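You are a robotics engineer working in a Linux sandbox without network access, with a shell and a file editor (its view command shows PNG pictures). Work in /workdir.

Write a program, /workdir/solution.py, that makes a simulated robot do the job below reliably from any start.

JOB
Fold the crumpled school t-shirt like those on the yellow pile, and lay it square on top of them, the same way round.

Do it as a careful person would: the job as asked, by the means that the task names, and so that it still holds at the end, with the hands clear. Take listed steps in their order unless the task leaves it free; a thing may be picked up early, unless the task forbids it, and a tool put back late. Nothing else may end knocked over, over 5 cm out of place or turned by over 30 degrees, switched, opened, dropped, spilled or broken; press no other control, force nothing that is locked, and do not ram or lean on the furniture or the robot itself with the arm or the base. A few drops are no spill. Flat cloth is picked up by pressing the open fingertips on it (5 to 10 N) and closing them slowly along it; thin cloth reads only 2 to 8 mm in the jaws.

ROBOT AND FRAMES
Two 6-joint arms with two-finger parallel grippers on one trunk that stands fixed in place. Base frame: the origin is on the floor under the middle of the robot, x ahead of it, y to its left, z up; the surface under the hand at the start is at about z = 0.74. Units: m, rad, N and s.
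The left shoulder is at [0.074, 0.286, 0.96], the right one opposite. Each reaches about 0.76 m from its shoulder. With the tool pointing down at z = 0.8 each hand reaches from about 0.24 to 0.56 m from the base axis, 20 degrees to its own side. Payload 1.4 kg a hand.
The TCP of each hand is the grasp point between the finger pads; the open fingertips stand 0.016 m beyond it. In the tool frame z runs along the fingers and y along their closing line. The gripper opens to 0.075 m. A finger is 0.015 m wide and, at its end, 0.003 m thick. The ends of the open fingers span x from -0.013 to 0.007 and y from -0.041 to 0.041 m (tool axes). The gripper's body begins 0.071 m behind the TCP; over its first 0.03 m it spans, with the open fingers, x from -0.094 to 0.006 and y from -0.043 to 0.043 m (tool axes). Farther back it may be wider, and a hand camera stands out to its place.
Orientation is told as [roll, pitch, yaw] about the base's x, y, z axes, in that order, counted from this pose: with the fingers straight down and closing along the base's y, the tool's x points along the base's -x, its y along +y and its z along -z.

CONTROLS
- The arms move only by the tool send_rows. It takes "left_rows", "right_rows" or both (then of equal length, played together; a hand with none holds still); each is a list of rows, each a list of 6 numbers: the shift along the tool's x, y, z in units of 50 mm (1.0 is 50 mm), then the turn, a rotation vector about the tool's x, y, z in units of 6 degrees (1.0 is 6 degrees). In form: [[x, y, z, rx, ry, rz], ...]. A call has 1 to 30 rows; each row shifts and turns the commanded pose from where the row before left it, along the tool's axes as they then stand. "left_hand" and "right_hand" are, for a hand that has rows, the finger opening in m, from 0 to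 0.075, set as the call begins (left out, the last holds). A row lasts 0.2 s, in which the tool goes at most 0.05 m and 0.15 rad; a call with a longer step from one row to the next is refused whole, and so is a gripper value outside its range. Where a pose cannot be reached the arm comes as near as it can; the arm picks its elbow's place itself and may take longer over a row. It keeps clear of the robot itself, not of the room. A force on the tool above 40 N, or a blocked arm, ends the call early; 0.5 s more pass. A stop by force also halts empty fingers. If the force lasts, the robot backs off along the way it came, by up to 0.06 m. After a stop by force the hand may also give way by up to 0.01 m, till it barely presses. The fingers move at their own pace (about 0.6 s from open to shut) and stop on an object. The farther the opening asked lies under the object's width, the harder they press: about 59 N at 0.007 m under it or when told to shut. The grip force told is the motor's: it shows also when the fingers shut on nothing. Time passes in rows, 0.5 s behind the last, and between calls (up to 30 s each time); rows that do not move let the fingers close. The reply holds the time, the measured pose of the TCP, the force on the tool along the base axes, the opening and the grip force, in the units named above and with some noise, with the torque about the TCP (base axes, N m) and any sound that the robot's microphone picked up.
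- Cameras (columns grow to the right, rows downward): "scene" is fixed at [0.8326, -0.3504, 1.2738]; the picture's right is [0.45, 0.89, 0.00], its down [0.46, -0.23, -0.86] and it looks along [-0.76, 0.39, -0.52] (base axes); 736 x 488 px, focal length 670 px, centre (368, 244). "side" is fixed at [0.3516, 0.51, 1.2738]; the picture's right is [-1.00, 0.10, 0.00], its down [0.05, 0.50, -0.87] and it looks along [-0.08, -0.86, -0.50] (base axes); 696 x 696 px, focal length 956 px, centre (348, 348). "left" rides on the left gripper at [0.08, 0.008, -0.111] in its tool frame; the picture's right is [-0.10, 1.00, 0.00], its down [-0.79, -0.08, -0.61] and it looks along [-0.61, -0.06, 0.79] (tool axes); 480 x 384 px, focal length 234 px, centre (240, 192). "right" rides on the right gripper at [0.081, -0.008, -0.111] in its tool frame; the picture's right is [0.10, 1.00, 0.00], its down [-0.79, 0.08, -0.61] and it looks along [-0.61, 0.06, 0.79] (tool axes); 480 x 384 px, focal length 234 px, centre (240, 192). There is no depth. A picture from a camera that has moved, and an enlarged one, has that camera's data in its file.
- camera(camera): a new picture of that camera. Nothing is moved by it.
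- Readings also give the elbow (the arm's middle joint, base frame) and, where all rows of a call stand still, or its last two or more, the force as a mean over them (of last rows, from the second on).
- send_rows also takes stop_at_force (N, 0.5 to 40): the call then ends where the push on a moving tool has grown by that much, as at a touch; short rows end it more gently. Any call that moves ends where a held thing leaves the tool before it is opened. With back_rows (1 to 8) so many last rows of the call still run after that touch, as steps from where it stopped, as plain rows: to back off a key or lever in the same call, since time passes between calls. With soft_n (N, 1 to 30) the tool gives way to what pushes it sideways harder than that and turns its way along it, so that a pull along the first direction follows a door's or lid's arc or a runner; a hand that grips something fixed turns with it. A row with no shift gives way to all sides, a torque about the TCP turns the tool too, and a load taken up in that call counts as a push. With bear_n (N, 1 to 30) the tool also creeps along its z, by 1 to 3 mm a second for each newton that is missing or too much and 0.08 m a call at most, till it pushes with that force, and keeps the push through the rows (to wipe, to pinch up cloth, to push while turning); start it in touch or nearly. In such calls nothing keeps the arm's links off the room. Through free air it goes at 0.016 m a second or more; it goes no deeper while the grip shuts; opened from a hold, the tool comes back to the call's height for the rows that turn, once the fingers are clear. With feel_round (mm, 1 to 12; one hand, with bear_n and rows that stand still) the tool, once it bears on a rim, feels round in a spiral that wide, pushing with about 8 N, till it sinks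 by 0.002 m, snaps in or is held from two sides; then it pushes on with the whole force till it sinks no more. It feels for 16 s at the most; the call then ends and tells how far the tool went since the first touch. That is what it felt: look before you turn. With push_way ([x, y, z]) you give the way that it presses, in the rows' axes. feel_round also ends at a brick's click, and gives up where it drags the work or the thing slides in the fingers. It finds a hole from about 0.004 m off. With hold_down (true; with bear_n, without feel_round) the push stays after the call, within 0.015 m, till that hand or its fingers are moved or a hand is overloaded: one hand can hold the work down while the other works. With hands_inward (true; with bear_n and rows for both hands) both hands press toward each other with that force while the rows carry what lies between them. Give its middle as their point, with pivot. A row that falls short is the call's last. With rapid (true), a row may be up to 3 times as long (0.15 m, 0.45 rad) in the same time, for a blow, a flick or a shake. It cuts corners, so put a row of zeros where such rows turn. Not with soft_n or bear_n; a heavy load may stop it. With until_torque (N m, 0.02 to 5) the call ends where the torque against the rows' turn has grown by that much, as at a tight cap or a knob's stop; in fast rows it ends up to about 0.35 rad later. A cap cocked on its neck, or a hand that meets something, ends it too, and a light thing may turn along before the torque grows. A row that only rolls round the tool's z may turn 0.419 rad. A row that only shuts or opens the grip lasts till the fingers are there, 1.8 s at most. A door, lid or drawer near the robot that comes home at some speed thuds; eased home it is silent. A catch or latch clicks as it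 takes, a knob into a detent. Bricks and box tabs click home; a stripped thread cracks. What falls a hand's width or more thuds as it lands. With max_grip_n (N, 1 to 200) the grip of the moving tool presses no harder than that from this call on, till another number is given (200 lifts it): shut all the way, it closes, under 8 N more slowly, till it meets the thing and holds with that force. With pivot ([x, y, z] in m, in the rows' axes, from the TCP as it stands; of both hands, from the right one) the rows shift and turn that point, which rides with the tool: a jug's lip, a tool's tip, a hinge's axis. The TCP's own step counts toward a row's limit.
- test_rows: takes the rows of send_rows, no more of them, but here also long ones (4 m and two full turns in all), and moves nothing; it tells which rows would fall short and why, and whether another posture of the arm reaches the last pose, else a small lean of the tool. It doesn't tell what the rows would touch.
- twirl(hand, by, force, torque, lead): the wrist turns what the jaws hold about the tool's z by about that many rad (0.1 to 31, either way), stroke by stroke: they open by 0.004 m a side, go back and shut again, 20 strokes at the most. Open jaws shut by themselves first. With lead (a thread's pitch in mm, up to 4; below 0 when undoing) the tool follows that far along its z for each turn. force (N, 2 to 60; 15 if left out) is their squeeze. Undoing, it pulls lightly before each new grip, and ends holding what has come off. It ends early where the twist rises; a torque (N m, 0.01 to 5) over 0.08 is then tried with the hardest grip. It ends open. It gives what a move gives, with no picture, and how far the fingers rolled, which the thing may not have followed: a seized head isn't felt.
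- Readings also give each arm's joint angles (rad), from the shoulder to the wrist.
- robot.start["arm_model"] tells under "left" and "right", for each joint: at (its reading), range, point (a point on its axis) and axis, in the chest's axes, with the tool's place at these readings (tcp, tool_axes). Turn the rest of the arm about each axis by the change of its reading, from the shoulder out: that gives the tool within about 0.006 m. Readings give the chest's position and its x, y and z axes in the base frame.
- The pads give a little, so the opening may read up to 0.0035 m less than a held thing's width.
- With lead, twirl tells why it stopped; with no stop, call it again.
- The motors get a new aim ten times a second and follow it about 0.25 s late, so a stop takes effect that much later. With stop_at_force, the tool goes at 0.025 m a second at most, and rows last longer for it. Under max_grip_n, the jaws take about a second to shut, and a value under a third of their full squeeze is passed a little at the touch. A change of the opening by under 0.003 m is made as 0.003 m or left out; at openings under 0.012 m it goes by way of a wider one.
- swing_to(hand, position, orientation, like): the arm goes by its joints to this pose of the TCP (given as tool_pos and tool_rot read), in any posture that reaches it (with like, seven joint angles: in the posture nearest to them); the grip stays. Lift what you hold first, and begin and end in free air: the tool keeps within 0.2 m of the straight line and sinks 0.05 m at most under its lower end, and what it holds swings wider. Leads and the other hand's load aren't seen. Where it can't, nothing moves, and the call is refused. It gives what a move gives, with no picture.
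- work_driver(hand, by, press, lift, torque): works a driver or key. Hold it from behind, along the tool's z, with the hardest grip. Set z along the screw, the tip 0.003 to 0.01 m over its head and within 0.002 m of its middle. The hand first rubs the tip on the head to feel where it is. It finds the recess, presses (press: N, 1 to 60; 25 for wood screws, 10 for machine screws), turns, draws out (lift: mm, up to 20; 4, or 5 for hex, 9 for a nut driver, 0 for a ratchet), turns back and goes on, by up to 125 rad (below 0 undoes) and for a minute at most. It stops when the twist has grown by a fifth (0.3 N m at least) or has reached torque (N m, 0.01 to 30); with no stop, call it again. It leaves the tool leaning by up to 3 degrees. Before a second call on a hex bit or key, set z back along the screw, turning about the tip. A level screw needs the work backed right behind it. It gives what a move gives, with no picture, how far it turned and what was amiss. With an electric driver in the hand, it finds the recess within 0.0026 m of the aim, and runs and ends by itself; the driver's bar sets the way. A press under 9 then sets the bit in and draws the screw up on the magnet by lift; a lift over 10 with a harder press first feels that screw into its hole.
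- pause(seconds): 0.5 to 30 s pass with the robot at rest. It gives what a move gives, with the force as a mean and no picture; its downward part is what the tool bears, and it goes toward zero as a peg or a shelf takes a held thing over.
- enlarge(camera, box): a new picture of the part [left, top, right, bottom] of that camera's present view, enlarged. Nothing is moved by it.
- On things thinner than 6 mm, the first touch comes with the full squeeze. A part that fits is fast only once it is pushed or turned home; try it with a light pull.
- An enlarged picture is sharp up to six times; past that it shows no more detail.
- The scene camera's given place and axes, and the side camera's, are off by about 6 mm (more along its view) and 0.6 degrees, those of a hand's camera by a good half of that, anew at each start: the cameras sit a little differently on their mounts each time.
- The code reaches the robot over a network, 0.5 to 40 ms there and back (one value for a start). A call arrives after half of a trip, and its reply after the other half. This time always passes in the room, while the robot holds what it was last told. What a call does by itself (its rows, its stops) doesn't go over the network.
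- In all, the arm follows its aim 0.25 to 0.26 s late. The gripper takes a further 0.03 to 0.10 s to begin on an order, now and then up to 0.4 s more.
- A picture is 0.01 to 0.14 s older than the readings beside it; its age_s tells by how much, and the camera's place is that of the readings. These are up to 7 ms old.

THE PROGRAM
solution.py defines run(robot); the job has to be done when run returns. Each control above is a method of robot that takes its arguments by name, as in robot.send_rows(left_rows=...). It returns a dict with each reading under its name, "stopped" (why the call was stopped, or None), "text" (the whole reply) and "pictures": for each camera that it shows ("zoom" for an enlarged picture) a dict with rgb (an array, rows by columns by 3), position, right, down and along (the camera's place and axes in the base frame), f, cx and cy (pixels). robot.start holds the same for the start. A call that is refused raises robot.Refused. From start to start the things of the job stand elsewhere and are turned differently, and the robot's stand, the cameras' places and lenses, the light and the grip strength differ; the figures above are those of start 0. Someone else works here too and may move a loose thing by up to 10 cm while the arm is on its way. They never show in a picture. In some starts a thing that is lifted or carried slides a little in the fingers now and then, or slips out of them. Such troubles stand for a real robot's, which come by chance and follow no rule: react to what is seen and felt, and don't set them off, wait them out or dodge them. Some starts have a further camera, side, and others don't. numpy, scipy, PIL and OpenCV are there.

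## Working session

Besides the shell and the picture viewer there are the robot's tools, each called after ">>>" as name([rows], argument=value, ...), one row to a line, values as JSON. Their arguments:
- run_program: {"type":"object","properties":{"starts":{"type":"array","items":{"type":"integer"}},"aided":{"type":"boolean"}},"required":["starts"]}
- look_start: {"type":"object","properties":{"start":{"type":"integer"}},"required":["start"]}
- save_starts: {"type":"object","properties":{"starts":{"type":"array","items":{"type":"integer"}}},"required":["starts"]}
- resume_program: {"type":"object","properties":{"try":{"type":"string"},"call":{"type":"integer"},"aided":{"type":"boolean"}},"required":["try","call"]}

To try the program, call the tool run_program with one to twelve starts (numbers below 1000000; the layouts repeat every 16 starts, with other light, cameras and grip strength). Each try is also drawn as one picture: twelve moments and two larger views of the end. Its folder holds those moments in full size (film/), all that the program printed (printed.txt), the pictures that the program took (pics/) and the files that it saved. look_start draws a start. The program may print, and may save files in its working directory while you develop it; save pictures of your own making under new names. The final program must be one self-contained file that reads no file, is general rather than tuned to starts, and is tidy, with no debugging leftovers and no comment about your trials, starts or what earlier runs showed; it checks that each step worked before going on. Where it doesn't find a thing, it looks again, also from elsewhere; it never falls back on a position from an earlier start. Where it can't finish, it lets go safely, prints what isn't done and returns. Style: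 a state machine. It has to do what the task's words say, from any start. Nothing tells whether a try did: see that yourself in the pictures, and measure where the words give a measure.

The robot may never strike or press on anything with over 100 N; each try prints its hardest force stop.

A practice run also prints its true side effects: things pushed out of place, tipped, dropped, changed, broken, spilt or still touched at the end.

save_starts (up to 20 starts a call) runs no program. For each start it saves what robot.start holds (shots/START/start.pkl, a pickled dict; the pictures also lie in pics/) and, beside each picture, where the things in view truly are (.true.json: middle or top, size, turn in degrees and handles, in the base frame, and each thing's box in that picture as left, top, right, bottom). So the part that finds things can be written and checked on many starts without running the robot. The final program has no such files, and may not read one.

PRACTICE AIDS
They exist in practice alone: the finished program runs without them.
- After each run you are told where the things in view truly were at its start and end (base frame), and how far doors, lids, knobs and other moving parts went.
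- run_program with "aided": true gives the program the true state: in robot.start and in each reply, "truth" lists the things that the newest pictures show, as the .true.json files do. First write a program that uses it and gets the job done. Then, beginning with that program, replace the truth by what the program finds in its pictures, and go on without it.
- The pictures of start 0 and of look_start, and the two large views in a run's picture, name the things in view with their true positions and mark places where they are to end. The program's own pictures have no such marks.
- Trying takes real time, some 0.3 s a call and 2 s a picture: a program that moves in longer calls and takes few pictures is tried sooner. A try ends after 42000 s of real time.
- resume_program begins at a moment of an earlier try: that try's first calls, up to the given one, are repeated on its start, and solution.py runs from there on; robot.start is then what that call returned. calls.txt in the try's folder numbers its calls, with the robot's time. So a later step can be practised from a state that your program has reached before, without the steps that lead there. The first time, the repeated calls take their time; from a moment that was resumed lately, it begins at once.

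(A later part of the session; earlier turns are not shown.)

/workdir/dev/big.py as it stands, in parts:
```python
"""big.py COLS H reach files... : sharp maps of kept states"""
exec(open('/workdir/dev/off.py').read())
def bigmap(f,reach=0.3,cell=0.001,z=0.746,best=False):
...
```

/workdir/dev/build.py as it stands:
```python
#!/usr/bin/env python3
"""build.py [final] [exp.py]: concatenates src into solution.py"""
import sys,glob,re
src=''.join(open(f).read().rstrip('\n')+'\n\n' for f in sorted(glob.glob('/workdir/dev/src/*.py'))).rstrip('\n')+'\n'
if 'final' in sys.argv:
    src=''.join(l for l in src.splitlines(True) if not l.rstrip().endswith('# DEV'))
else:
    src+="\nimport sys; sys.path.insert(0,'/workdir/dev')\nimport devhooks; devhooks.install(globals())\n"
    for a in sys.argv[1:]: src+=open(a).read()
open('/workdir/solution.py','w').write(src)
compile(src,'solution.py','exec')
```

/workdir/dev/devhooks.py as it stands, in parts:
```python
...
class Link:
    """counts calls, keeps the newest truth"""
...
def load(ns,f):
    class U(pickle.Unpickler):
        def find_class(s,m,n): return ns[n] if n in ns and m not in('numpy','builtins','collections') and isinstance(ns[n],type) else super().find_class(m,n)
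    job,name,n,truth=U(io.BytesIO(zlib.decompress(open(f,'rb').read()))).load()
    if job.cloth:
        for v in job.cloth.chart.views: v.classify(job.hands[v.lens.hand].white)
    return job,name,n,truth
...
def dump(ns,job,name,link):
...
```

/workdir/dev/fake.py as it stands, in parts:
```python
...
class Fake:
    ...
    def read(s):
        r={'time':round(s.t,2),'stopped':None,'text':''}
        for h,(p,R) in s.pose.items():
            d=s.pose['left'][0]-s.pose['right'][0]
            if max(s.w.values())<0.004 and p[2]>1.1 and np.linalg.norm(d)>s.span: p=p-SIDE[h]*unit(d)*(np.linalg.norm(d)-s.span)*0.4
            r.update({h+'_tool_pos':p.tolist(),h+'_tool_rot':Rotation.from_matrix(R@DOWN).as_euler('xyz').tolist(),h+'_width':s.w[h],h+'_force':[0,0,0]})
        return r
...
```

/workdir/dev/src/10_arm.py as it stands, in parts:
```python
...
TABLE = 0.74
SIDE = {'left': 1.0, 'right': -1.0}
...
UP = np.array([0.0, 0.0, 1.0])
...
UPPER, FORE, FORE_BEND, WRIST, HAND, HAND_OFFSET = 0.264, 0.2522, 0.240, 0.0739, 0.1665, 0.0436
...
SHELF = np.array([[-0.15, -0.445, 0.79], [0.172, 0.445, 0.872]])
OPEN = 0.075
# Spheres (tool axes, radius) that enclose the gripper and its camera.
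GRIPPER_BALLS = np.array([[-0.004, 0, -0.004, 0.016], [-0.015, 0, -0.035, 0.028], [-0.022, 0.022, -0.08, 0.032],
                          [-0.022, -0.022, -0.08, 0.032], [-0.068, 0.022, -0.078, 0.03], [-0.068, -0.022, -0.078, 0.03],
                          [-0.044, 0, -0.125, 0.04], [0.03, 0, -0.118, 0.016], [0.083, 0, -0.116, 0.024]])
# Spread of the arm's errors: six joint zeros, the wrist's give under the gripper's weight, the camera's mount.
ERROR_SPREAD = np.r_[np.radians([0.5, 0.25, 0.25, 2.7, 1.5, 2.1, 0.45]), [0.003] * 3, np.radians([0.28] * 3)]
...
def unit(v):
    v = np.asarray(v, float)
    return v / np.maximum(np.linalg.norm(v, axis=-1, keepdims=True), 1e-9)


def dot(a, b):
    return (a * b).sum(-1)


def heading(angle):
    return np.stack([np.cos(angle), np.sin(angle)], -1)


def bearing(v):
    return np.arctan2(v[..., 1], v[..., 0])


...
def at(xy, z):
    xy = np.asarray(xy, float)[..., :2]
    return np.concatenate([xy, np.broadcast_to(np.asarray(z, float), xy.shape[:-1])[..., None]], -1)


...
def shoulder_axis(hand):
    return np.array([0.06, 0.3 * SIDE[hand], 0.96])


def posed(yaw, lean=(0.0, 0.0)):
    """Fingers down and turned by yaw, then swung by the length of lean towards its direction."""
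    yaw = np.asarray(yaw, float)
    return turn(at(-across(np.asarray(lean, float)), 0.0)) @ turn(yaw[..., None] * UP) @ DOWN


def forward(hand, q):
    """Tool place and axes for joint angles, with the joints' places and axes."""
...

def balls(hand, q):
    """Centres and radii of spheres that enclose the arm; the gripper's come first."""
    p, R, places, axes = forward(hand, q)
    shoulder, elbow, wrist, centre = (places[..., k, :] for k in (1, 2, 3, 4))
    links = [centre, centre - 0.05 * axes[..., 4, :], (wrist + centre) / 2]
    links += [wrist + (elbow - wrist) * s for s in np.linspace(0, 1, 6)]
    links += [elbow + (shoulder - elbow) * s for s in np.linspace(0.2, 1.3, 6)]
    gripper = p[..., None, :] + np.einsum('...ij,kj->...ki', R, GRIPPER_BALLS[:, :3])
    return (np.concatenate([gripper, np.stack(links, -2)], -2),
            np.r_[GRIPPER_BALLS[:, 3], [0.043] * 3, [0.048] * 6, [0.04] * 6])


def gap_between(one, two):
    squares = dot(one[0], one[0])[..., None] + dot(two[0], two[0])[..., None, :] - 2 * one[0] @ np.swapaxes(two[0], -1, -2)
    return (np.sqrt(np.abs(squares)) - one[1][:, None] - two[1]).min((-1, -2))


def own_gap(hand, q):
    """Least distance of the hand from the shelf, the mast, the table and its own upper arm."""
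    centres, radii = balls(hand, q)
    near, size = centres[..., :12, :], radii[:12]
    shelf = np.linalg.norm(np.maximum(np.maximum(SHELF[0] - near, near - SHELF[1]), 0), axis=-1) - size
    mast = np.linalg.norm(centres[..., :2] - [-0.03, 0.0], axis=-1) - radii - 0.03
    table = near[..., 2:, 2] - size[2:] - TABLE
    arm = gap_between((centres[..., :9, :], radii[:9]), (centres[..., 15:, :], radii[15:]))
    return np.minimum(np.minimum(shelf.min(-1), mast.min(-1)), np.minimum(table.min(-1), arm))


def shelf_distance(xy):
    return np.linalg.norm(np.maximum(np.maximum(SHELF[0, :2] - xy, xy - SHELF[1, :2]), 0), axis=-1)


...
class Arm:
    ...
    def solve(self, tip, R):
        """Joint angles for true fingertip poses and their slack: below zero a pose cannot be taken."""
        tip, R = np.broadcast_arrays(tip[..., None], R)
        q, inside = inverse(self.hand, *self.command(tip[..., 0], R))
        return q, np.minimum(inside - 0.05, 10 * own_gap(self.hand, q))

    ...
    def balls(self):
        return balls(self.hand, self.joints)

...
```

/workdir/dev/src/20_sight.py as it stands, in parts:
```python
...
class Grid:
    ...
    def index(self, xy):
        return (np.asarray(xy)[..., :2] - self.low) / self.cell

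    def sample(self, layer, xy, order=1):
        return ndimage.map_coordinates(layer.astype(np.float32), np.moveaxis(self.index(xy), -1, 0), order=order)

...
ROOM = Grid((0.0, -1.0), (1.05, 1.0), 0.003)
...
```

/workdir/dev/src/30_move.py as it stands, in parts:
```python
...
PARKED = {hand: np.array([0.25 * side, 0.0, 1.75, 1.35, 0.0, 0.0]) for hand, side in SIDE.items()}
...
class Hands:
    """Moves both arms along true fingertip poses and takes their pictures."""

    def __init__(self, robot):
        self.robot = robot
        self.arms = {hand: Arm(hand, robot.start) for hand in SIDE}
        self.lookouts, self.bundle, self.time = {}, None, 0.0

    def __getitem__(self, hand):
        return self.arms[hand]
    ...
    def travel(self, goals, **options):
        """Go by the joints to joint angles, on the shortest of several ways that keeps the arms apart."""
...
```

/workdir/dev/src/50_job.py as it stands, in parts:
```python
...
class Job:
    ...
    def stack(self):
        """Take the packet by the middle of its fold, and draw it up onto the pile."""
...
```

```bash
cd /workdir; cat > dev/exp_cal.py <<'EOF'
import time, pickle, os
def run(robot):
    H=Hands(devhooks.Link(robot)); H.travel(dict(PARKED),hold=3)
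    rng=np.random.default_rng(int(os.path.basename(os.getcwd()).split('start')[-1])+100)
    now={h:H[h].joints for h in SIDE}; out=[]; t0=time.time(); n=0
    while time.time()-t0<330 and n<700:
        N=200; c=np.c_[rng.uniform(0.25,0.68,N),rng.uniform(-0.45,0.45,N),TABLE+rng.choice([0.0,0.02,0.1,0.15,0.3,0.45],N)]
        d=at(heading(np.pi/2+rng.uniform(-1.9,1.9,N))*rng.uniform(0.03,0.2,N)[:,None],0.0); Q={}; ok=True
        for h,s in SIDE.items():
            tip=c+s*d+UP*(rng.random(N)<0.25)[:,None]*rng.uniform(0,0.35,N)[:,None]
            o=unit(tip[:,:2]-shoulder_axis(h)[:2])
            R=posed(bearing(o)+rng.uniform(-2,2,N),o*rng.uniform(-0.4,1.2,N)[:,None]*(rng.random(N)<0.6)[:,None]+rng.normal(0,0.3,(N,2)))
            Q[h],sl=H[h].solve(tip,R); ok=ok&(sl>0.03)
        g=gap_between(*(balls(h,Q[h]) for h in SIDE))
        for k in np.flatnonzero(ok&(g<-0.005)&(g>-0.06))[:6]:
            s=np.linspace(0,1,301)[:,None]; w={h:now[h]+s*(Q[h][k]-now[h]) for h in SIDE}
            mode=rng.integers(3)
            if mode:
                a,b=list(SIDE)[::1 if mode==1 else -1]
                w[a]=now[a]+np.minimum(2*s,1)*(Q[a][k]-now[a]); w[b]=now[b]+np.maximum(2*s-1,0)*(Q[b][k]-now[b])
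            gg=gap_between(*(balls(h,w[h]) for h in SIDE))
            if min(own_gap(h,w[h]).min() for h in SIDE)<0 or gg[0]<0.07: continue
            i0=np.argmax(gg<0.07); i1=np.argmax(gg<-0.025) if gg.min()<-0.025 else 300
            if i1-i0<6: continue
            idx=np.r_[np.linspace(0,i0,9)[1:],np.linspace(i0,i1,23)[1:]]
            J={h:np.stack([np.interp(idx,np.arange(301),c_) for c_ in w[h].T],-1) for h in SIDE}; call={}
            for h in SIDE:
                p,R=forward(h,J[h])[:2]; p=np.r_[[H[h].aim[0]],p]; R=np.r_[[H[h].aim[1]],R]
                call[h+'_rows']=np.hstack([np.einsum('nji,nj->ni',R[:-1],np.diff(p,axis=0))/0.05,Rotation.from_matrix(np.swapaxes(R[:-1],1,2)@R[1:]).as_rotvec()/np.radians(6)]).tolist()
            try: r=robot.test_rows(**call)
            except robot.Refused as e: r={'text':'REFUSED '+str(e)}
            out.append((J,r)); n+=1
    pickle.dump(out,open('cal.pkl','wb')); print(n)
EOF
python dev/build.py dev/exp_cal.py && echo built
```

```text
built
```

>>> run_program(starts=[0,1,2,3,5,6], aided=true)

```text
start 0: the program ran to its end; ended at 30 s after 631 calls; force stops 0; side effects: none; picture: runs/027_start0/film.png
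truly, at the start (base frame, m): yellow school t-shirt middle [0.441, -0.003, 0.77], its own corners (two of the hem, then the upper outer ends) [[0.405, 0.003, 0.741], [0.405, 0.061, 0.742], [0.392, 0.022, 0.763], [0.475, 0.002, 0.741]], the middle of its top edge [0.464, 0.065, 0.743], 21% lying open; folded school t-shirt middle [0.355, -0.465, 0.771], turned -89.0 degrees; folded school t-shirt middle [0.365, -0.461, 0.75], turned -91.0 degrees
truly, at the end (base frame, m): yellow school t-shirt middle [0.441, -0.003, 0.77], its own corners (two of the hem, then the upper outer ends) [[0.405, 0.003, 0.741], [0.405, 0.061, 0.742], [0.392, 0.022, 0.763], [0.475, 0.002, 0.741]], the middle of its top edge [0.464, 0.065, 0.743], 21% lying open; folded school t-shirt middle [0.355, -0.465, 0.771], turned -89.0 degrees; folded school t-shirt middle [0.365, -0.461, 0.75], turned -91.0 degrees
630

start 1: the program ran to its end; ended at 22 s after 653 calls; force stops 0; side effects: none; picture: runs/027_start1/film.png
truly, at the start (base frame, m): yellow school t-shirt middle [0.442, -0.376, 0.77], its own corners (two of the hem, then the upper outer ends) [[0.41, -0.358, 0.741], [0.43, -0.303, 0.742], [0.405, -0.336, 0.763], [0.475, -0.383, 0.741]], the middle of its top edge [0.487, -0.32, 0.743], 21% lying open; folded school t-shirt middle [0.355, -0.715, 0.771], turned -89.0 degrees; folded school t-shirt middle [0.365, -0.711, 0.75], turned -91.0 degrees
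truly, at the end (base frame, m): yellow school t-shirt middle [0.442, -0.376, 0.77], its own corners (two of the hem, then the upper outer ends) [[0.41, -0.358, 0.741], [0.43, -0.303, 0.742], [0.405, -0.336, 0.763], [0.475, -0.383, 0.741]], the middle of its top edge [0.487, -0.32, 0.743], 21% lying open; folded school t-shirt middle [0.355, -0.715, 0.771], turned -89.0 degrees; folded school t-shirt middle [0.365, -0.711, 0.75], turned -91.0 degrees
652

start 2: the program ran to its end; ended at 32 s after 618 calls; force stops 0; side effects: none; picture: runs/027_start2/film.png
truly, at the start (base frame, m): yellow school t-shirt middle [0.399, -0.026, 0.77], its own corners (two of the hem, then the upper outer ends) [[0.363, -0.026, 0.741], [0.353, 0.032, 0.742], [0.347, -0.009, 0.763], [0.432, -0.014, 0.741]], the middle of its top edge [0.411, 0.046, 0.743], 21% lying open; folded school t-shirt middle [0.305, -0.415, 0.771], turned -89.0 degrees; folded school t-shirt middle [0.315, -0.411, 0.75], turned -91.0 degrees
truly, at the end (base frame, m): yellow school t-shirt middle [0.399, -0.026, 0.77], its own corners (two of the hem, then the upper outer ends) [[0.363, -0.026, 0.741], [0.353, 0.032, 0.742], [0.347, -0.009, 0.763], [0.432, -0.014, 0.741]], the middle of its top edge [0.411, 0.046, 0.743], 21% lying open; folded school t-shirt middle [0.305, -0.415, 0.771], turned -89.0 degrees; folded school t-shirt middle [0.315, -0.411, 0.75], turned -91.0 degrees
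617

start 3: the program ran to its end; ended at 22 s after 701 calls; force stops 0; side effects: none; picture: runs/027_start3/film.png
truly, at the start (base frame, m): yellow school t-shirt middle [0.411, -0.283, 0.77], its own corners (two of the hem, then the upper outer ends) [[0.375, -0.275, 0.741], [0.378, -0.217, 0.742], [0.364, -0.256, 0.763], [0.445, -0.278, 0.741]], the middle of its top edge [0.437, -0.215, 0.743], 21% lying open; folded school t-shirt middle [0.305, -0.715, 0.771], turned -89.0 degrees
truly, at the end (base frame, m): yellow school t-shirt middle [0.411, -0.283, 0.77], its own corners (two of the hem, then the upper outer ends) [[0.375, -0.275, 0.741], [0.378, -0.217, 0.742], [0.364, -0.256, 0.763], [0.445, -0.278, 0.741]], the middle of its top edge [0.437, -0.215, 0.743], 21% lying open; folded school t-shirt middle [0.305, -0.715, 0.771], turned -89.0 degrees; folded school t-shirt middle [0.315, -0.711, 0.75], turned -91.0 degrees
700

start 5: the program ran to its end; ended at 21 s after 672 calls; force stops 0; side effects: none; picture: runs/027_start5/film.png
truly, at the start (base frame, m): yellow school t-shirt middle [0.5, -0.33, 0.77], its own corners (two of the hem, then the upper outer ends) [[0.464, -0.323, 0.741], [0.465, -0.264, 0.742], [0.452, -0.303, 0.763], [0.533, -0.325, 0.741]], the middle of its top edge [0.524, -0.262, 0.743], 21% lying open; folded school t-shirt middle [0.405, -0.665, 0.771], turned -89.0 degrees; folded school t-shirt middle [0.415, -0.66, 0.75], turned -91.0 degrees
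truly, at the end (base frame, m): yellow school t-shirt middle [0.5, -0.33, 0.77], its own corners (two of the hem, then the upper outer ends) [[0.464, -0.323, 0.741], [0.465, -0.264, 0.742], [0.452, -0.303, 0.763], [0.533, -0.325, 0.741]], the middle of its top edge [0.524, -0.262, 0.743], 21% lying open; folded school t-shirt middle [0.405, -0.665, 0.771], turned -89.0 degrees; folded school t-shirt middle [0.415, -0.66, 0.75], turned -91.0 degrees
671

start 6: the program ran to its end; ended at 16 s after 672 calls; force stops 0; side effects: none; picture: runs/027_start6/film.png
truly, at the start (base frame, m): yellow school t-shirt middle [0.447, -0.181, 0.77], its own corners (two of the hem, then the upper outer ends) [[0.416, -0.163, 0.741], [0.437, -0.108, 0.742], [0.411, -0.141, 0.763], [0.481, -0.188, 0.741]], the middle of its top edge [0.493, -0.126, 0.743], 21% lying open; folded school t-shirt middle [0.405, -0.515, 0.771], turned -89.0 degrees; folded school t-shirt middle [0.415, -0.511, 0.75], turned -91.0 degrees
truly, at the end (base frame, m): yellow school t-shirt middle [0.447, -0.181, 0.77], its own corners (two of the hem, then the upper outer ends) [[0.416, -0.163, 0.741], [0.437, -0.108, 0.742], [0.411, -0.141, 0.763], [0.481, -0.188, 0.741]], the middle of its top edge [0.493, -0.126, 0.743], 21% lying open; folded school t-shirt middle [0.405, -0.515, 0.771], turned -89.0 degrees; folded school t-shirt middle [0.415, -0.511, 0.75], turned -91.0 degrees
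671
```

```bash
cd /workdir; cat > dev/cal.py <<'EOF'
__name__='x'
exec(open('/workdir/dev/off.py').read())
D=[x for f in sorted(glob.glob('/workdir/runs/027*/cal.pkl')) for x in pickle.load(open(f,'rb'))]
import collections,re
print(len(D))
for J,r in D[:4]: print({k:(v if k!='pictures' else None) for k,v in r.items() if k!='truth'})
c=collections.Counter(re.sub(r'[0-9.]+','N',r['text'])[:260] for J,r in D)
for k,v in c.most_common(8): print(v,k)
EOF
python dev/cal.py
```

```text
3941
{'stopped': None, 'text': 'right hand would fall short: row 23 (row 23: the arm would meet the other arm; short by 0.004 m and 0.0 rad; another posture of the arm reaches the last pose)', 'right hand would fall short': 'row 23 (row 23: the arm would meet the other arm; short by 0.004 m and 0.0 rad; another posture of the arm reaches the last pose)', 'pictures': None}
{'stopped': None, 'text': 'every row is in reach', 'every row is in reach': '', 'pictures': None}
{'stopped': None, 'text': 'every row is in reach', 'every row is in reach': '', 'pictures': None}
{'stopped': None, 'text': 'right hand would fall short: row 20, 21, 22, 23, 24, 25, 26, 27, 28, 29, 30 (row 20: the arm would meet the other arm; short by 0.004 m and 0.017 rad; another posture of the arm reaches the last pose)', 'right hand would fall short': 'row 20, 21, 22, 23, 24, 25, 26, 27, 28, 29, 30 (row 20: the arm would meet the other arm; short by 0.004 m and 0.017 rad; another posture of the arm reaches the last pose)', 'pictures': None}
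1823 every row is in reach
131 left hand would fall short: row N (row N: the arm would meet the other arm; short by N m and N rad; another posture of the arm reaches the last pose)
116 right hand would fall short: row N (row N: the arm would meet the other arm; short by N m and N rad; another posture of the arm reaches the last pose)
102 right hand would fall short: row N, N, N, N, N, N (row N: the arm would meet the other arm; short by N m and N rad; another posture of the arm reaches the last pose)
101 right hand would fall short: row N, N, N, N, N (row N: the arm would meet the other arm; short by N m and N rad; another posture of the arm reaches the last pose)
97 left hand would fall short: row N, N, N, N, N, N (row N: the arm would meet the other arm; short by N m and N rad; another posture of the arm reaches the last pose)
93 left hand would fall short: row N, N, N, N, N (row N: the arm would meet the other arm; short by N m and N rad; another posture of the arm reaches the last pose)
91 right hand would fall short: row N, N, N, N (row N: the arm would meet the other arm; short by N m and N rad; another posture of the arm reaches the last pose)
```

```bash
cd /workdir; cat > dev/cal.py <<'EOF'
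__name__='x'
exec(open('/workdir/dev/off.py').read())
D=[x for f in sorted(glob.glob('/workdir/runs/027*/cal.pkl')) for x in pickle.load(open(f,'rb'))]
import collections,re
hit=[];free=[];why=collections.Counter(); sh=[]
for J,r in D:
    m=re.findall(r'\(row (\d+): ([^;]*); short by ([0-9.]+) m and ([0-9.]+) rad',r['text'])
    Q=np.stack([J['left'],J['right']],1)
    if not m:
        why[r['text'][:30]]+=1
        if 'every' in r['text']: free+=list(Q[8:])
        continue
    n,w,a,b=min(m,key=lambda x:int(x[0])); n=int(n)-1; why[w]+=1
    if 'other arm' in w: hit.append(Q[n]); sh.append((n,float(a),float(b)))
    free+=list(Q[8:max(n-2,8)])
print(why)
hit=np.array(hit); free=np.array(free); sh=np.array(sh)
pickle.dump((hit,free,sh),open('/workdir/dev/cal_sets.pkl','wb'))
def G(Q):
    a,b=balls('left',Q[:,0]),balls('right',Q[:,1])
    d=np.linalg.norm(a[0][:,:,None]-b[0][:,None],axis=-1)-a[1][:,None]-b[1]
    return d
d=G(hit); g=d.min((1,2))
print(len(hit),len(free),'hit gap pct',np.percentile(g,[1,10,25,50,75,90,95,99,100]))
print('early',(sh[:,0]<8).sum(),'short',np.percentile(sh[:,1],[10,50,90,99]))
ij=np.array([np.unravel_index(x.argmin(),x.shape) for x in d]); ij.sort(1)
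for k,v in collections.Counter(map(tuple,ij)).most_common(45):
    s=(ij==k).all(1); print(k,v,np.percentile(g[s],[10,50,90,100]))
EOF
python dev/cal.py | sed 's/np.int64//g'
```

```text
Counter({'the arm would meet the other arm': 2111, 'every row is in reach': 1823, "the arm would meet the robot's body": 7})
2111 66835 hit gap pct [-0.026 -0.018 -0.01  -0.002  0.007  0.018  0.025  0.034  0.062]
early 0 short [0.003 0.005 0.009 0.014]
((10), (10)) 320 [-0.011 -0.003  0.007  0.016]
((5), (10)) 168 [-0.009  0.007  0.025  0.038]
((4), (10)) 147 [-0.008  0.005  0.023  0.032]
((8), (10)) 146 [-0.023 -0.013 -0.004  0.014]
((9), (10)) 107 [-0.011 -0.005  0.002  0.014]
((10), (12)) 102 [-0.006  0.004  0.011  0.016]
((2), (10)) 52 [-0.004  0.016  0.027  0.036]
((3), (10)) 52 [0.    0.019 0.032 0.041]
((4), (5)) 47 [-0.022 -0.013 -0.003  0.002]
((10), (13)) 44 [-0.009 -0.001  0.006  0.01 ]
((10), (11)) 43 [-0.002  0.004  0.01   0.014]
((5), (5)) 39 [-0.023 -0.011  0.     0.009]
((4), (4)) 33 [-0.023 -0.013 -0.002  0.007]
((4), (12)) 32 [-0.001  0.01   0.019  0.023]
((3), (5)) 30 [-0.023 -0.011  0.002  0.005]
((5), (12)) 30 [0.004 0.011 0.02  0.025]
((1), (10)) 29 [0.002 0.02  0.034 0.037]
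((4), (8)) 27 [-0.022 -0.015 -0.002  0.01 ]
((10), (15)) 23 [-0.021 -0.008  0.009  0.02 ]
((8), (12)) 22 [-0.018 -0.01   0.012  0.034]
((10), (14)) 20 [-0.022 -0.01   0.001  0.008]
((10), (16)) 20 [-0.009  0.004  0.033  0.044]
((6), (8)) 20 [-0.026 -0.022 -0.013 -0.003]
((2), (5)) 20 [-0.021 -0.009 -0.001  0.003]
((5), (9)) 20 [-0.012  0.004  0.007  0.009]
((6), (10)) 19 [-0.007 -0.005  0.002  0.005]
((3), (4)) 18 [-0.023 -0.013 -0.003 -0.002]
((0), (12)) 17 [0.004 0.016 0.028 0.03 ]
((10), (19)) 16 [-0.002  0.005  0.012  0.016]
((8), (9)) 15 [-0.027 -0.025 -0.015 -0.01 ]
((10), (20)) 14 [-0.011 -0.004  0.001  0.008]
((0), (10)) 14 [0.001 0.015 0.03  0.034]
((1), (8)) 14 [-0.023 -0.015 -0.001  0.002]
((5), (6)) 14 [-0.02  -0.01   0.004  0.007]
((4), (9)) 12 [-0.005  0.001  0.01   0.011]
((8), (8)) 10 [-0.012 -0.007  0.001  0.011]
((7), (10)) 10 [-0.013 -0.01  -0.002 -0.002]
((4), (13)) 9 [-0.007  0.001  0.015  0.034]
((2), (8)) 9 [-0.023 -0.013 -0.007  0.001]
((1), (5)) 9 [-0.017 -0.011  0.003  0.012]
((3), (8)) 9 [-0.024 -0.02  -0.009 -0.006]
((12), (16)) 9 [-0.013  0.003  0.01   0.013]
((2), (4)) 9 [-0.024 -0.019 -0.009 -0.008]
((0), (5)) 9 [-0.021 -0.002  0.009  0.009]
((4), (15)) 9 [-0.011  0.024  0.046  0.062]
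```

```bash
cd /workdir; cat > dev/calfit.py <<'EOF'
__name__='x'
exec(open('/workdir/dev/off.py').read())
hit,free,sh=pickle.load(open('/workdir/dev/cal_sets.pkl','rb'))
def frames(hand,q):
    p,R,places,axes=forward(hand,q); side=axes[...,1,:]
    F=[(p,R)]
    for a,b in ((3,4),(2,3),(1,2)):
        u=unit(places[...,b,:]-places[...,a,:]); F.append((places[...,a,:],np.stack([np.cross(side,u),side,u],-1)))
    return np.stack([f[0] for f in F],-2),np.stack([f[1] for f in F],-3)
B=[[0,*b] for b in GRIPPER_BALLS]+[[0,-0.044,0,-0.1665,0.043]]
B+=[[1,-0.05,0,WRIST,0.043],[1,0,0,WRIST/2,0.043],[1,-0.05,0,0.03,0.03]]
B+=[[2,0,0,FORE*s,0.048] for s in np.linspace(1,0,6)]+[[2,0.03,0,0.05,0.03]]
B+=[[3,0,0,UPPER*s,0.04] for s in np.linspace(0.85,-0.3,6)]
B=np.array(B); L=B[:,0].astype(int); X0=B[:,1:].copy(); X=X0.copy()
g0=gap_between(balls('left',free[:,0]),balls('right',free[:,1])); free=free[g0<0.035][::2]
Q=np.r_[hit,free]; ish=np.arange(len(Q))<len(hit); print(len(Q))
Fl,Fr=frames('left',Q[:,0]),frames('right',Q[:,1])
def ev(X,idx):
    c=[F[0][idx][:,L]+np.einsum('nkij,kj->nki',F[1][idx][:,L],X[:,:3]) for F in (Fl,Fr)]
    v=c[0][:,:,None]-c[1][:,None]; n=np.linalg.norm(v,axis=-1); return v,n,n-X[:,3,None]-X[:,3]
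rng=np.random.default_rng(0); m=np.zeros_like(X); s2=np.zeros_like(X); T=2500
for t in range(T):
    idx=np.r_[rng.integers(len(hit),size=160),rng.integers(len(hit),len(Q),size=240)]; h=ish[idx]
    v,n,d=ev(X,idx); tau=0.006*(1-t/T)**2+0.0004
    w=np.exp(-(d-d.min((1,2),keepdims=True))/tau); w/=w.sum((1,2),keepdims=True); g=(w*d).sum((1,2))
    e=np.where(h,4*np.maximum(g+0.002,0),np.minimum(g-0.002,0))
    W=w*e[:,None,None]; u=v/n[...,None]*W[...,None]
    G=np.zeros_like(X)
    G[:,:3]=np.einsum('nkij,nki->kj',Fl[1][idx][:,L],u.sum(2))-np.einsum('nkij,nki->kj',Fr[1][idx][:,L],u.sum(1))
    G[:,3]=-W.sum((0,2))-W.sum((0,1)); G+=0.02*(X-X0)
    m=0.9*m+0.1*G; s2=0.99*s2+0.01*G**2; X-=0.0004*(1-0.95*t/T)*m/(np.sqrt(s2/(1-0.99**(t+1)))+1e-5)
g=np.concatenate([ev(X,np.arange(i,min(i+2000,len(Q))))[2].min((1,2)) for i in range(0,len(Q),2000)])
print('hit',np.percentile(g[ish],[1,10,50,90,99,100]).round(4),'free',np.percentile(g[~ish],[0,0.1,1,5,10]).round(4))
for k,(l,x,x0) in enumerate(zip(L,X,X0)): print(k,l,x.round(3),x0.round(3))
pickle.dump((L,X),open('/workdir/dev/cal_fit.pkl','wb'))
EOF
time python dev/calfit.py
```

```text
22251
hit [-0.022 -0.014 -0.006  0.002  0.008  0.013] free [-0.052 -0.04  -0.028 -0.015 -0.007]
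0 0 [-0.     0.032  0.015  0.015] [-0.004  0.    -0.004  0.016]
1 0 [-0.003 -0.033  0.014  0.011] [-0.015  0.    -0.035  0.028]
2 0 [-0.021  0.072 -0.056  0.013] [-0.022  0.022 -0.08   0.032]
3 0 [-0.009 -0.07  -0.046  0.009] [-0.022 -0.022 -0.08   0.032]
4 0 [-0.098  0.06  -0.057  0.005] [-0.068  0.022 -0.078  0.03 ]
5 0 [-0.089 -0.064 -0.053  0.009] [-0.068 -0.022 -0.078  0.03 ]
6 0 [-0.11  -0.007 -0.088  0.005] [-0.044  0.    -0.125  0.04 ]
7 0 [ 0.031 -0.005 -0.103  0.012] [ 0.03   0.    -0.118  0.016]
8 0 [ 0.09   0.    -0.119  0.011] [ 0.083  0.    -0.116  0.024]
9 0 [-0.046  0.001 -0.156  0.034] [-0.044  0.    -0.166  0.043]
10 1 [-0.072 -0.002  0.085  0.033] [-0.05   0.     0.074  0.043]
11 1 [-0.003  0.     0.022  0.044] [0.    0.    0.037 0.043]
12 1 [-0.073  0.     0.049  0.029] [-0.05  0.    0.03  0.03]
13 2 [-0.009 -0.001  0.255  0.045] [0.    0.    0.252 0.048]
14 2 [0.001 0.    0.209 0.036] [0.    0.    0.202 0.048]
15 2 [-0.013  0.002  0.149  0.032] [0.    0.    0.151 0.048]
16 2 [-0.011  0.002  0.09   0.029] [0.    0.    0.101 0.048]
17 2 [-0.04   0.003  0.04   0.07 ] [0.    0.    0.05  0.048]
18 2 [-0.008  0.005 -0.009  0.056] [0.    0.    0.    0.048]
19 2 [ 0.036 -0.02   0.052  0.018] [0.03 0.   0.05 0.03]
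20 3 [ 0.013 -0.002  0.22   0.04 ] [0.    0.    0.224 0.04 ]
21 3 [0.017 0.002 0.152 0.035] [0.    0.    0.164 0.04 ]
22 3 [0.002 0.006 0.1   0.036] [0.    0.    0.103 0.04 ]
23 3 [0.004 0.004 0.042 0.045] [0.    0.    0.042 0.04 ]
24 3 [-0.01  -0.    -0.021  0.059] [ 0.     0.    -0.018  0.04 ]
25 3 [-0.001  0.002 -0.079  0.038] [ 0.     0.    -0.079  0.04 ]
real	1m1.909s
user	0m59.860s
sys	0m1.799s
```

```bash
cd /workdir; cat >> dev/calfit.py <<'EOF'
import collections
def pairs(idx):
    d=ev(X,idx)[2]; ij=np.array([np.unravel_index(x.argmin(),x.shape) for x in d]); ij.sort(1)
    print([(tuple(int(a) for a in k),v) for k,v in collections.Counter(map(tuple,ij)).most_common(14)])
pairs(np.flatnonzero(~ish&(g<-0.012))); pairs(np.flatnonzero(ish&(g>0.004)))
EOF
python - <<'EOF'
s=open('/workdir/dev/calfit.py').read()
s=s.replace("B=[[0,*b] for b in GRIPPER_BALLS]+[[0,-0.044,0,-0.1665,0.043]]","""B=[[0,-0.003,s*0.033,0.008,0.012] for s in (1,-1)]+[[0,-0.01,s*0.04,-0.02,0.015] for s in (1,-1)]
B+=[[0,x,s*0.055,-0.06,0.018] for s in (1,-1) for x in (-0.02,-0.085)]+[[0,-0.05,s*0.03,-0.075,0.03] for s in (1,-1)]
B+=[[0,-0.1,0,-0.085,0.015],[0,-0.044,0,-0.12,0.035],[0,0.03,0,-0.11,0.016],[0,0.083,0,-0.116,0.02],[0,-0.044,0,-0.16,0.035]]""")
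s=s.replace("[1,-0.05,0,WRIST,0.043],[1,0,0,WRIST/2,0.043],[1,-0.05,0,0.03,0.03]","[1,-0.072,0,0.08,0.033],[1,0,0,WRIST/2,0.04],[1,-0.07,0,0.045,0.03]")
s=s.replace("[2,0,0,FORE*s,0.048] for s in np.linspace(1,0,6)]+[[2,0.03,0,0.05,0.03]]","[2,-0.01,0,FORE*s,0.036] for s in np.linspace(1,0,7)]+[[2,-0.06,0,0.04,0.04]]")
s=s.replace("4*np.maximum(g+0.002,0),np.minimum(g-0.002,0))","2*np.clip(g+0.002,0,0.01),np.clip(g-0.002,-0.008,0))").replace("T=2500","T=4000")
open('/workdir/dev/calfit.py','w').write(s)
EOF
time python dev/calfit.py
```

```text
22251
hit [-0.021 -0.014 -0.005  0.001  0.006  0.013] free [-0.056 -0.04  -0.028 -0.014 -0.005]
0 0 [-0.01   0.021  0.026  0.013] [-0.003  0.033  0.008  0.012]
1 0 [ 0.005 -0.046  0.018  0.005] [-0.003 -0.033  0.008  0.012]
2 0 [ 0.003  0.057 -0.011  0.007] [-0.01   0.04  -0.02   0.015]
3 0 [ 0.008 -0.048 -0.017  0.   ] [-0.01  -0.04  -0.02   0.015]
4 0 [-0.005  0.075 -0.062  0.003] [-0.02   0.055 -0.06   0.018]
5 0 [-0.089  0.062 -0.059  0.008] [-0.085  0.055 -0.06   0.018]
6 0 [-0.009 -0.073 -0.051  0.005] [-0.02  -0.055 -0.06   0.018]
7 0 [-0.089 -0.067 -0.05   0.007] [-0.085 -0.055 -0.06   0.018]
8 0 [-0.032  0.046 -0.093  0.002] [-0.05   0.03  -0.075  0.03 ]
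9 0 [-0.062 -0.048 -0.092  0.004] [-0.05  -0.03  -0.075  0.03 ]
10 0 [-0.109 -0.007 -0.079  0.004] [-0.1    0.    -0.085  0.015]
11 0 [-0.047 -0.001 -0.143  0.029] [-0.044  0.    -0.12   0.035]
12 0 [ 0.042  0.001 -0.114  0.008] [ 0.03   0.    -0.11   0.016]
13 0 [ 0.093 -0.001 -0.119  0.009] [ 0.083  0.    -0.116  0.02 ]
14 0 [-0.045 -0.    -0.172  0.032] [-0.044  0.    -0.16   0.035]
15 1 [-0.071 -0.002  0.082  0.034] [-0.072  0.     0.08   0.033]
16 1 [-0.002  0.001  0.024  0.044] [0.    0.    0.037 0.04 ]
17 1 [-0.071  0.001  0.049  0.029] [-0.07   0.     0.045  0.03 ]
18 2 [-0.005  0.001  0.256  0.047] [-0.01   0.     0.252  0.036]
19 2 [-0.001 -0.003  0.216  0.038] [-0.01   0.     0.21   0.036]
20 2 [-0.016  0.01   0.173  0.025] [-0.01   0.     0.168  0.036]
21 2 [-0.005 -0.002  0.133  0.025] [-0.01   0.     0.126  0.036]
22 2 [-0.018  0.009  0.088  0.031] [-0.01   0.     0.084  0.036]
23 2 [-0.03   0.031  0.031  0.051] [-0.01   0.     0.042  0.036]
24 2 [-0.026 -0.027  0.017  0.051] [-0.01   0.     0.     0.036]
25 2 [-0.065 -0.006  0.062  0.058] [-0.06  0.    0.04  0.04]
26 3 [ 0.012 -0.002  0.216  0.04 ] [0.    0.    0.224 0.04 ]
27 3 [0.02  0.005 0.158 0.028] [0.    0.    0.164 0.04 ]
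28 3 [-0.003 -0.     0.106  0.038] [0.    0.    0.103 0.04 ]
29 3 [-0.     0.006  0.043  0.047] [0.    0.    0.042 0.04 ]
30 3 [-0.008  0.    -0.018  0.06 ] [ 0.     0.    -0.018  0.04 ]
31 3 [-0.     0.001 -0.079  0.039] [ 0.     0.    -0.079  0.04 ]
[((15, 15), 167), ((15, 17), 148), ((15, 16), 101), ((15, 18), 85), ((16, 17), 72), ((10, 15), 39), ((5, 15), 32), ((11, 15), 31), ((17, 18), 23), ((13, 15), 23), ((5, 18), 22), ((14, 15), 22), ((7, 15), 21), ((5, 14), 21)]
[((10, 15), 7), ((5, 15), 6), ((15, 15), 4), ((7, 15), 3), ((4, 15), 3), ((6, 15), 3), ((9, 15), 2), ((15, 16), 2), ((7, 17), 2), ((15, 18), 2), ((15, 24), 2), ((11, 13), 2), ((5, 18), 2), ((5, 17), 2)]
real	2m24.829s
user	2m22.306s
sys	0m1.985s
```

```bash
cd /workdir; python - <<'EOF'
s=open('/workdir/dev/calfit.py').read()
a=s.index('B=[[0,-0.003'); b=s.index('B=np.array(B)')
s=s[:a]+"""B=[[0,-0.004,0,-0.004,0.014],[0,-0.015,0,-0.035,0.024],[0,-0.022,0.02,-0.08,0.03],[0,-0.068,0.02,-0.078,0.03],[0,-0.044,0,-0.125,0.036],[0,0.03,0,-0.115,0.014],[0,0.085,0,-0.117,0.018]]
B+=[[0,-0.003,0.035,0.012,0.012],[0,-0.005,0.065,-0.052,0.012],[0,-0.088,0.06,-0.056,0.012],[0,-0.045,0,-0.17,0.033]]
B+=[[1,-0.071,0,0.082,0.034],[1,-0.071,0,0.049,0.029],[1,0,0,0.024,0.044]]
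B+=[[2,0,0,0.255,0.046],[2,0,0,0.21,0.037],[2,-0.01,0,0.16,0.032],[2,-0.01,0,0.11,0.032],[2,-0.055,0,0.055,0.058],[2,-0.015,0,0.005,0.062]]
B+=[[3,0.012,0,0.21,0.04],[3,0.01,0,0.155,0.036],[3,0,0,0.1,0.038],[3,0,0,0.04,0.047],[3,0,0,-0.02,0.058]]
NB=len(B); MI=[k for k,b in enumerate(B) if b[2]]; B+=[[b[0],b[1],-b[2],*b[3:]] for b in B if b[2]]
"""+s[b:]
s=s.replace("G+=0.02*(X-X0)","G+=0.02*(X-X0); G[MI]+=G[NB:]*[1,-1,1,1]; G[:7]=0; G[[k for k in range(NB) if k not in MI],1]=0")
s=s.replace("+1e-5)\n","+1e-5); X[:,3]=np.maximum(X[:,3],0.008); X[NB:]=X[MI]*[1,-1,1,1]\n").replace("T=4000","T=2500")
open('/workdir/dev/calfit.py','w').write(s)
EOF
time python dev/calfit.py
```

```text
22251
hit [-0.026 -0.017 -0.007  0.002  0.009  0.018] free [-0.058 -0.041 -0.032 -0.023 -0.018]
0 0 [-0.004  0.    -0.004  0.014] [-0.004  0.    -0.004  0.014]
1 0 [-0.015  0.    -0.035  0.024] [-0.015  0.    -0.035  0.024]
2 0 [-0.022  0.02  -0.08   0.03 ] [-0.022  0.02  -0.08   0.03 ]
3 0 [-0.068  0.02  -0.078  0.03 ] [-0.068  0.02  -0.078  0.03 ]
4 0 [-0.044  0.    -0.125  0.036] [-0.044  0.    -0.125  0.036]
5 0 [ 0.03   0.    -0.115  0.014] [ 0.03   0.    -0.115  0.014]
6 0 [ 0.085  0.    -0.117  0.018] [ 0.085  0.    -0.117  0.018]
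7 0 [-0.004  0.036  0.017  0.008] [-0.003  0.035  0.012  0.012]
8 0 [-0.01   0.06  -0.057  0.008] [-0.005  0.065 -0.052  0.012]
9 0 [-0.084  0.055 -0.062  0.008] [-0.088  0.06  -0.056  0.012]
10 0 [-0.044  0.    -0.174  0.032] [-0.045  0.    -0.17   0.033]
11 1 [-0.07   0.     0.077  0.036] [-0.071  0.     0.082  0.034]
12 1 [-0.069  0.     0.046  0.03 ] [-0.071  0.     0.049  0.029]
13 1 [-0.003  0.     0.021  0.045] [0.    0.    0.024 0.044]
14 2 [0.001 0.    0.255 0.049] [0.    0.    0.255 0.046]
15 2 [-0.011  0.     0.219  0.046] [0.    0.    0.21  0.037]
16 2 [-0.024  0.     0.162  0.037] [-0.01   0.     0.16   0.032]
17 2 [-0.014  0.     0.117  0.032] [-0.01   0.     0.11   0.032]
18 2 [-0.043  0.     0.033  0.077] [-0.055  0.     0.055  0.058]
19 2 [-0.022  0.     0.     0.068] [-0.015  0.     0.005  0.062]
20 3 [0.007 0.    0.218 0.047] [0.012 0.    0.21  0.04 ]
21 3 [0.026 0.    0.162 0.031] [0.01  0.    0.155 0.036]
22 3 [-0.     0.     0.108  0.04 ] [0.    0.    0.1   0.038]
23 3 [0.005 0.    0.047 0.045] [0.    0.    0.04  0.047]
24 3 [-0.001  0.    -0.008  0.058] [ 0.     0.    -0.02   0.058]
25 0 [-0.022 -0.02  -0.08   0.03 ] [-0.022 -0.02  -0.08   0.03 ]
26 0 [-0.068 -0.02  -0.078  0.03 ] [-0.068 -0.02  -0.078  0.03 ]
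27 0 [-0.004 -0.036  0.017  0.008] [-0.003 -0.035  0.012  0.012]
28 0 [-0.01  -0.06  -0.057  0.008] [-0.005 -0.065 -0.052  0.012]
29 0 [-0.084 -0.055 -0.062  0.008] [-0.088 -0.06  -0.056  0.012]
[((11, 11), 191), ((6, 26), 183), ((3, 6), 180), ((26, 29), 165), ((3, 29), 140), ((9, 26), 139), ((3, 9), 132), ((3, 26), 120), ((11, 12), 116), ((11, 14), 106), ((11, 13), 101), ((3, 28), 68), ((3, 8), 65), ((6, 25), 61)]
[((11, 29), 18), ((9, 11), 16), ((11, 28), 11), ((12, 29), 9), ((7, 11), 8), ((9, 14), 6), ((8, 11), 5), ((9, 12), 5), ((8, 12), 4), ((12, 28), 3), ((11, 26), 3), ((4, 29), 2), ((10, 29), 2), ((15, 29), 2)]
real	0m55.248s
user	0m53.630s
sys	0m1.664s
```

```bash
cd /workdir; python - <<'EOF'
s=open('/workdir/dev/calfit.py').read()
a=s.index('B=[[0,-0.004'); b=s.index('B+=[[1,-0.071')
s=s[:a]+"""B=[[0,-0.003,0.033,0.016,0.01],[0,-0.003,0.05,-0.015,0.008],[0,-0.007,0.07,-0.056,0.008],[0,-0.089,0.063,-0.055,0.008],[0,-0.045,0.022,-0.075,0.028]]
B+=[[0,-0.105,0,-0.08,0.008],[0,-0.046,0,-0.135,0.03],[0,0.035,0,-0.112,0.01],[0,0.091,0,-0.119,0.01],[0,-0.045,0,-0.172,0.032]]
"""+s[b:]
s=s.replace("G[:7]=0; ","G[4]=0; ").replace("T=2500","T=3500").replace("np.maximum(X[:,3],0.008)","np.maximum(X[:,3],0.007)")
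open('/workdir/dev/calfit.py','w').write(s)
EOF
time python dev/calfit.py
```

```text
22251
hit [-0.023 -0.014 -0.005  0.002  0.009  0.017] free [-0.058 -0.041 -0.029 -0.018 -0.011]
0 0 [-0.02   0.014  0.02   0.008] [-0.003  0.033  0.016  0.01 ]
1 0 [0.005 0.041 0.01  0.007] [-0.003  0.05  -0.015  0.008]
2 0 [-0.008  0.067 -0.053  0.007] [-0.007  0.07  -0.056  0.008]
3 0 [-0.087  0.06  -0.06   0.007] [-0.089  0.063 -0.055  0.008]
4 0 [-0.045  0.022 -0.075  0.028] [-0.045  0.022 -0.075  0.028]
5 0 [-0.099  0.    -0.08   0.007] [-0.105  0.    -0.08   0.008]
6 0 [-0.046  0.    -0.143  0.031] [-0.046  0.    -0.135  0.03 ]
7 0 [ 0.037  0.    -0.115  0.009] [ 0.035  0.    -0.112  0.01 ]
8 0 [ 0.092  0.    -0.117  0.007] [ 0.091  0.    -0.119  0.01 ]
9 0 [-0.047  0.    -0.172  0.033] [-0.045  0.    -0.172  0.032]
10 1 [-0.068  0.     0.081  0.035] [-0.071  0.     0.082  0.034]
11 1 [-0.067  0.     0.049  0.032] [-0.071  0.     0.049  0.029]
12 1 [-0.005  0.     0.015  0.047] [0.    0.    0.024 0.044]
13 2 [-0.007  0.     0.252  0.048] [0.    0.    0.255 0.046]
14 2 [-0.002  0.     0.206  0.038] [0.    0.    0.21  0.037]
15 2 [-0.009  0.     0.151  0.033] [-0.01   0.     0.16   0.032]
16 2 [-0.012  0.     0.108  0.025] [-0.01   0.     0.11   0.032]
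17 2 [-0.045  0.     0.036  0.077] [-0.055  0.     0.055  0.058]
18 2 [-0.019  0.     0.     0.065] [-0.015  0.     0.005  0.062]
19 3 [0.011 0.    0.22  0.044] [0.012 0.    0.21  0.04 ]
20 3 [0.022 0.    0.155 0.03 ] [0.01  0.    0.155 0.036]
21 3 [-0.002  0.     0.105  0.041] [0.    0.    0.1   0.038]
22 3 [0.004 0.    0.04  0.048] [0.    0.    0.04  0.047]
23 3 [-0.008  0.    -0.022  0.062] [ 0.     0.    -0.02   0.058]
24 0 [-0.02  -0.014  0.02   0.008] [-0.003 -0.033  0.016  0.01 ]
25 0 [ 0.005 -0.041  0.01   0.007] [-0.003 -0.05  -0.015  0.008]
26 0 [-0.008 -0.067 -0.053  0.007] [-0.007 -0.07  -0.056  0.008]
27 0 [-0.087 -0.06  -0.06   0.007] [-0.089 -0.063 -0.055  0.008]
28 0 [-0.045 -0.022 -0.075  0.028] [-0.045 -0.022 -0.075  0.028]
[((10, 10), 184), ((10, 11), 146), ((10, 12), 120), ((4, 27), 116), ((3, 28), 90), ((3, 4), 84), ((11, 12), 79), ((27, 28), 79), ((10, 13), 66), ((4, 26), 37), ((2, 28), 34), ((6, 10), 34), ((5, 10), 33), ((9, 10), 32)]
[((10, 27), 13), ((3, 10), 12), ((10, 26), 7), ((11, 27), 5), ((2, 10), 5), ((5, 11), 4), ((3, 12), 4), ((6, 8), 3), ((5, 10), 3), ((13, 27), 3), ((3, 11), 3), ((8, 11), 3), ((1, 10), 3), ((2, 11), 2)]
real	1m27.439s
user	1m25.888s
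sys	0m1.684s
```

```bash
cd /workdir; cp -r dev/src dev/src_v6
python - <<'EOF'
p='/workdir/dev/src/10_arm.py'; s=open(p).read()
a=s.index('# Spheres (tool axes'); b=s.index("# Spread of the arm's errors")
s=s[:a]+'''# Spheres round the arm: link (the tool, the wrist, the forearm, the upper arm), centre in its axes, radius.
BALLS = np.array([(0, x, side * y, z, radius) for x, y, z, radius in (
    (-0.02, 0.014, 0.02, 0.008), (0.005, 0.041, 0.01, 0.007), (-0.008, 0.067, -0.053, 0.007), (-0.087, 0.06, -0.06, 0.007),
    (-0.045, 0.022, -0.075, 0.028)) for side in (1, -1)] + [(link, x, 0, z, radius) for link, x, z, radius in (
        (0, -0.099, -0.08, 0.007), (0, -0.046, -0.143, 0.031), (0, 0.037, -0.115, 0.009), (0, 0.092, -0.117, 0.009),
        (0, -0.047, -0.172, 0.033), (1, -0.068, 0.081, 0.035), (1, -0.067, 0.049, 0.032), (1, -0.005, 0.015, 0.047),
        (2, -0.007, 0.252, 0.048), (2, 0, 0.206, 0.038), (2, -0.01, 0.155, 0.033), (2, -0.012, 0.11, 0.03),
        (2, -0.045, 0.036, 0.077), (2, -0.019, 0, 0.065), (3, 0.011, 0.22, 0.044), (3, 0.015, 0.155, 0.033),
        (3, 0, 0.105, 0.041), (3, 0, 0.04, 0.048), (3, -0.008, -0.022, 0.062))])
FINGERS, GRIPPER, WHOLE_HAND, UPPER_ARM = slice(4), slice(15), slice(18), slice(24, None)
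CLEARANCE = 0.008
'''+s[b:]
a=s.index('def balls('); b=s.index('def shelf_distance')
s=s[:a]+'''def balls(hand, q):
    """Centres of the spheres that enclose the arm."""
    p, R, places, axes = forward(hand, q)
    parts, side = [p[..., None, :] + BALLS[GRIPPER, 1:4] @ np.swapaxes(R, -1, -2)], axes[..., 1:2, :]
    for link in (1, 2, 3):
        start, own = places[..., 4 - link, None, :], BALLS[BALLS[:, 0] == link]
        way = unit(places[..., 5 - link, None, :] - start)
        parts.append(start + own[:, 1:2] * np.cross(side, way) + own[:, 3:4] * way)
    return np.concatenate(parts, -2)


def gap_between(one, two, these=slice(None), those=slice(None)):
    """The least distance between these spheres of one arm and those of another."""
    one, two = one[..., these, :].astype(np.float32), two[..., those, :].astype(np.float32)
    squares = dot(one, one)[..., None] + dot(two, two)[..., None, :] - 2 * one @ np.swapaxes(two, -1, -2)
    return ((np.sqrt(np.abs(squares)) - BALLS[those, 4].astype(np.float32)).min(-1) - BALLS[these, 4]).min(-1)


def own_gap(hand, q, relief):
    """Least distance of the hand from the shelf, the mast, its own upper arm, and what a map of heights holds."""
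    centres = balls(hand, q)
    near, size = centres[..., WHOLE_HAND, :], BALLS[WHOLE_HAND, 4]
    shelf = np.linalg.norm(np.maximum(np.maximum(SHELF[0] - near, near - SHELF[1]), 0), axis=-1) - size
    mast = np.linalg.norm(centres[..., :2] - [-0.03, 0.0], axis=-1) - BALLS[:, 4] - 0.03
    ground = near[..., 2] - size - ROOM.sample(relief, near, 0) - 0.004
    ground[..., FINGERS] += 0.06
    arm = gap_between(centres, centres, GRIPPER, UPPER_ARM)
    return np.minimum(np.minimum(shelf.min(-1), mast.min(-1)), np.minimum(ground.min(-1), arm))


'''+s[b:]
open(p,'w').write(s)
EOF
grep -n "balls\|own_gap\|gap_between" dev/src/*.py dev/fake.py | grep -v "^dev/src/10_arm.py:[0-9]*:def" | cut -c1-170 | tail -32; for s in 0 2 7 8 15; do grep -E "packet truth|stacked truth" runs/026_start$s/log.txt | sed 's/.*\]\] \[[^]]*\]//; s/{.*//' | tr '\n' ';'; echo; done
```

```text
dev/src/10_arm.py:145:    centres = balls(hand, q)
dev/src/10_arm.py:151:    arm = gap_between(centres, centres, GRIPPER, UPPER_ARM)
dev/src/10_arm.py:250:        return q, np.minimum(inside - 0.05, 10 * own_gap(self.hand, q))
dev/src/10_arm.py:265:    def balls(self):
dev/src/10_arm.py:266:        return balls(self.hand, self.joints)
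dev/src/10_arm.py:278:            centres, radii = balls(self.hand, joints)
dev/src/10_arm.py:279:            gaps = gap_between((centres[..., :15, :], radii[:15]), (other[0][..., None, :18, :], other[1][:18]))
dev/src/20_sight.py:115:        centres, radii = balls(other.hand, inverse(other.hand, *other.read)[0])
dev/src/30_move.py:117:            body = None if other.hand in routes else other.balls
dev/src/30_move.py:119:                body = balls(other.hand, other.solve(*paths[other.hand])[0])
dev/src/30_move.py:174:            gaps = gap_between(*(balls(hand, ways[hand]) for hand in SIDE))
dev/src/30_move.py:216:            good = (p[:, 2] > TABLE + 0.2) & (R[:, 2, 2] < -0.7) & (own_gap(hand, q) > 0.02) & (np.abs(p[:, 1]) < 0.66)
dev/src/30_move.py:243:        score += 10 * np.minimum(gap_between(balls(hand, q[order]), other) - 0.04, 0)
dev/src/30_move.py:256:                    body = balls(other, goals[other])
dev/src/30_move.py:258:                    body = balls(other, PARKED[other])
dev/src/30_move.py:260:                    body = self.arms[other].balls
dev/src/30_move.py:295:            gaps = gap_between(balls(one, joints[0][:, None]), balls(two, joints[1][None]))
dev/fake.py:35:                if ins<0 or own_gap(h,q)<-0.003: print('BAD',round(s.t,1),h,s.pose[h][0].round(3),q.round(2),round(ins,3),round(own_gap(h,q),3))
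dev/fake.py:36:        b=[balls(h,np.array(track.get(h,[inverse(h,*s.pose[h])[0]]))) for h in SIDE]
dev/fake.py:37:        if gap_between(*b).min()<0: print('ARMS',round(s.t,1),gap_between(*b).min().round(3))
 0.54 0.772 ; 0.31 0.783 ; 0.31 0.781 ; 0.3 0.833 ; 0.3 0.831 ;
 0.48 0.773 ; 0.26 0.791 ; 0.27 0.79 ; 0.27 0.79 ; 0.27 0.79 ; 0.27 0.82 ; 0.27 0.821 ;
 0.5 0.771 ; 0.29 0.778 ; 0.29 0.778 ; 0.29 0.815 ; 0.29 0.814 ;
 0.45 0.784 ; 0.28 0.791 ; 0.28 0.789 ; 0.27 0.833 ;
 0.52 0.771 ; 0.3 0.782 ; 0.3 0.778 ; 0.3 0.817 ; 0.3 0.818 ; 0.3 0.818 ; 0.3 0.818 ; 0.3 0.818 ;
```

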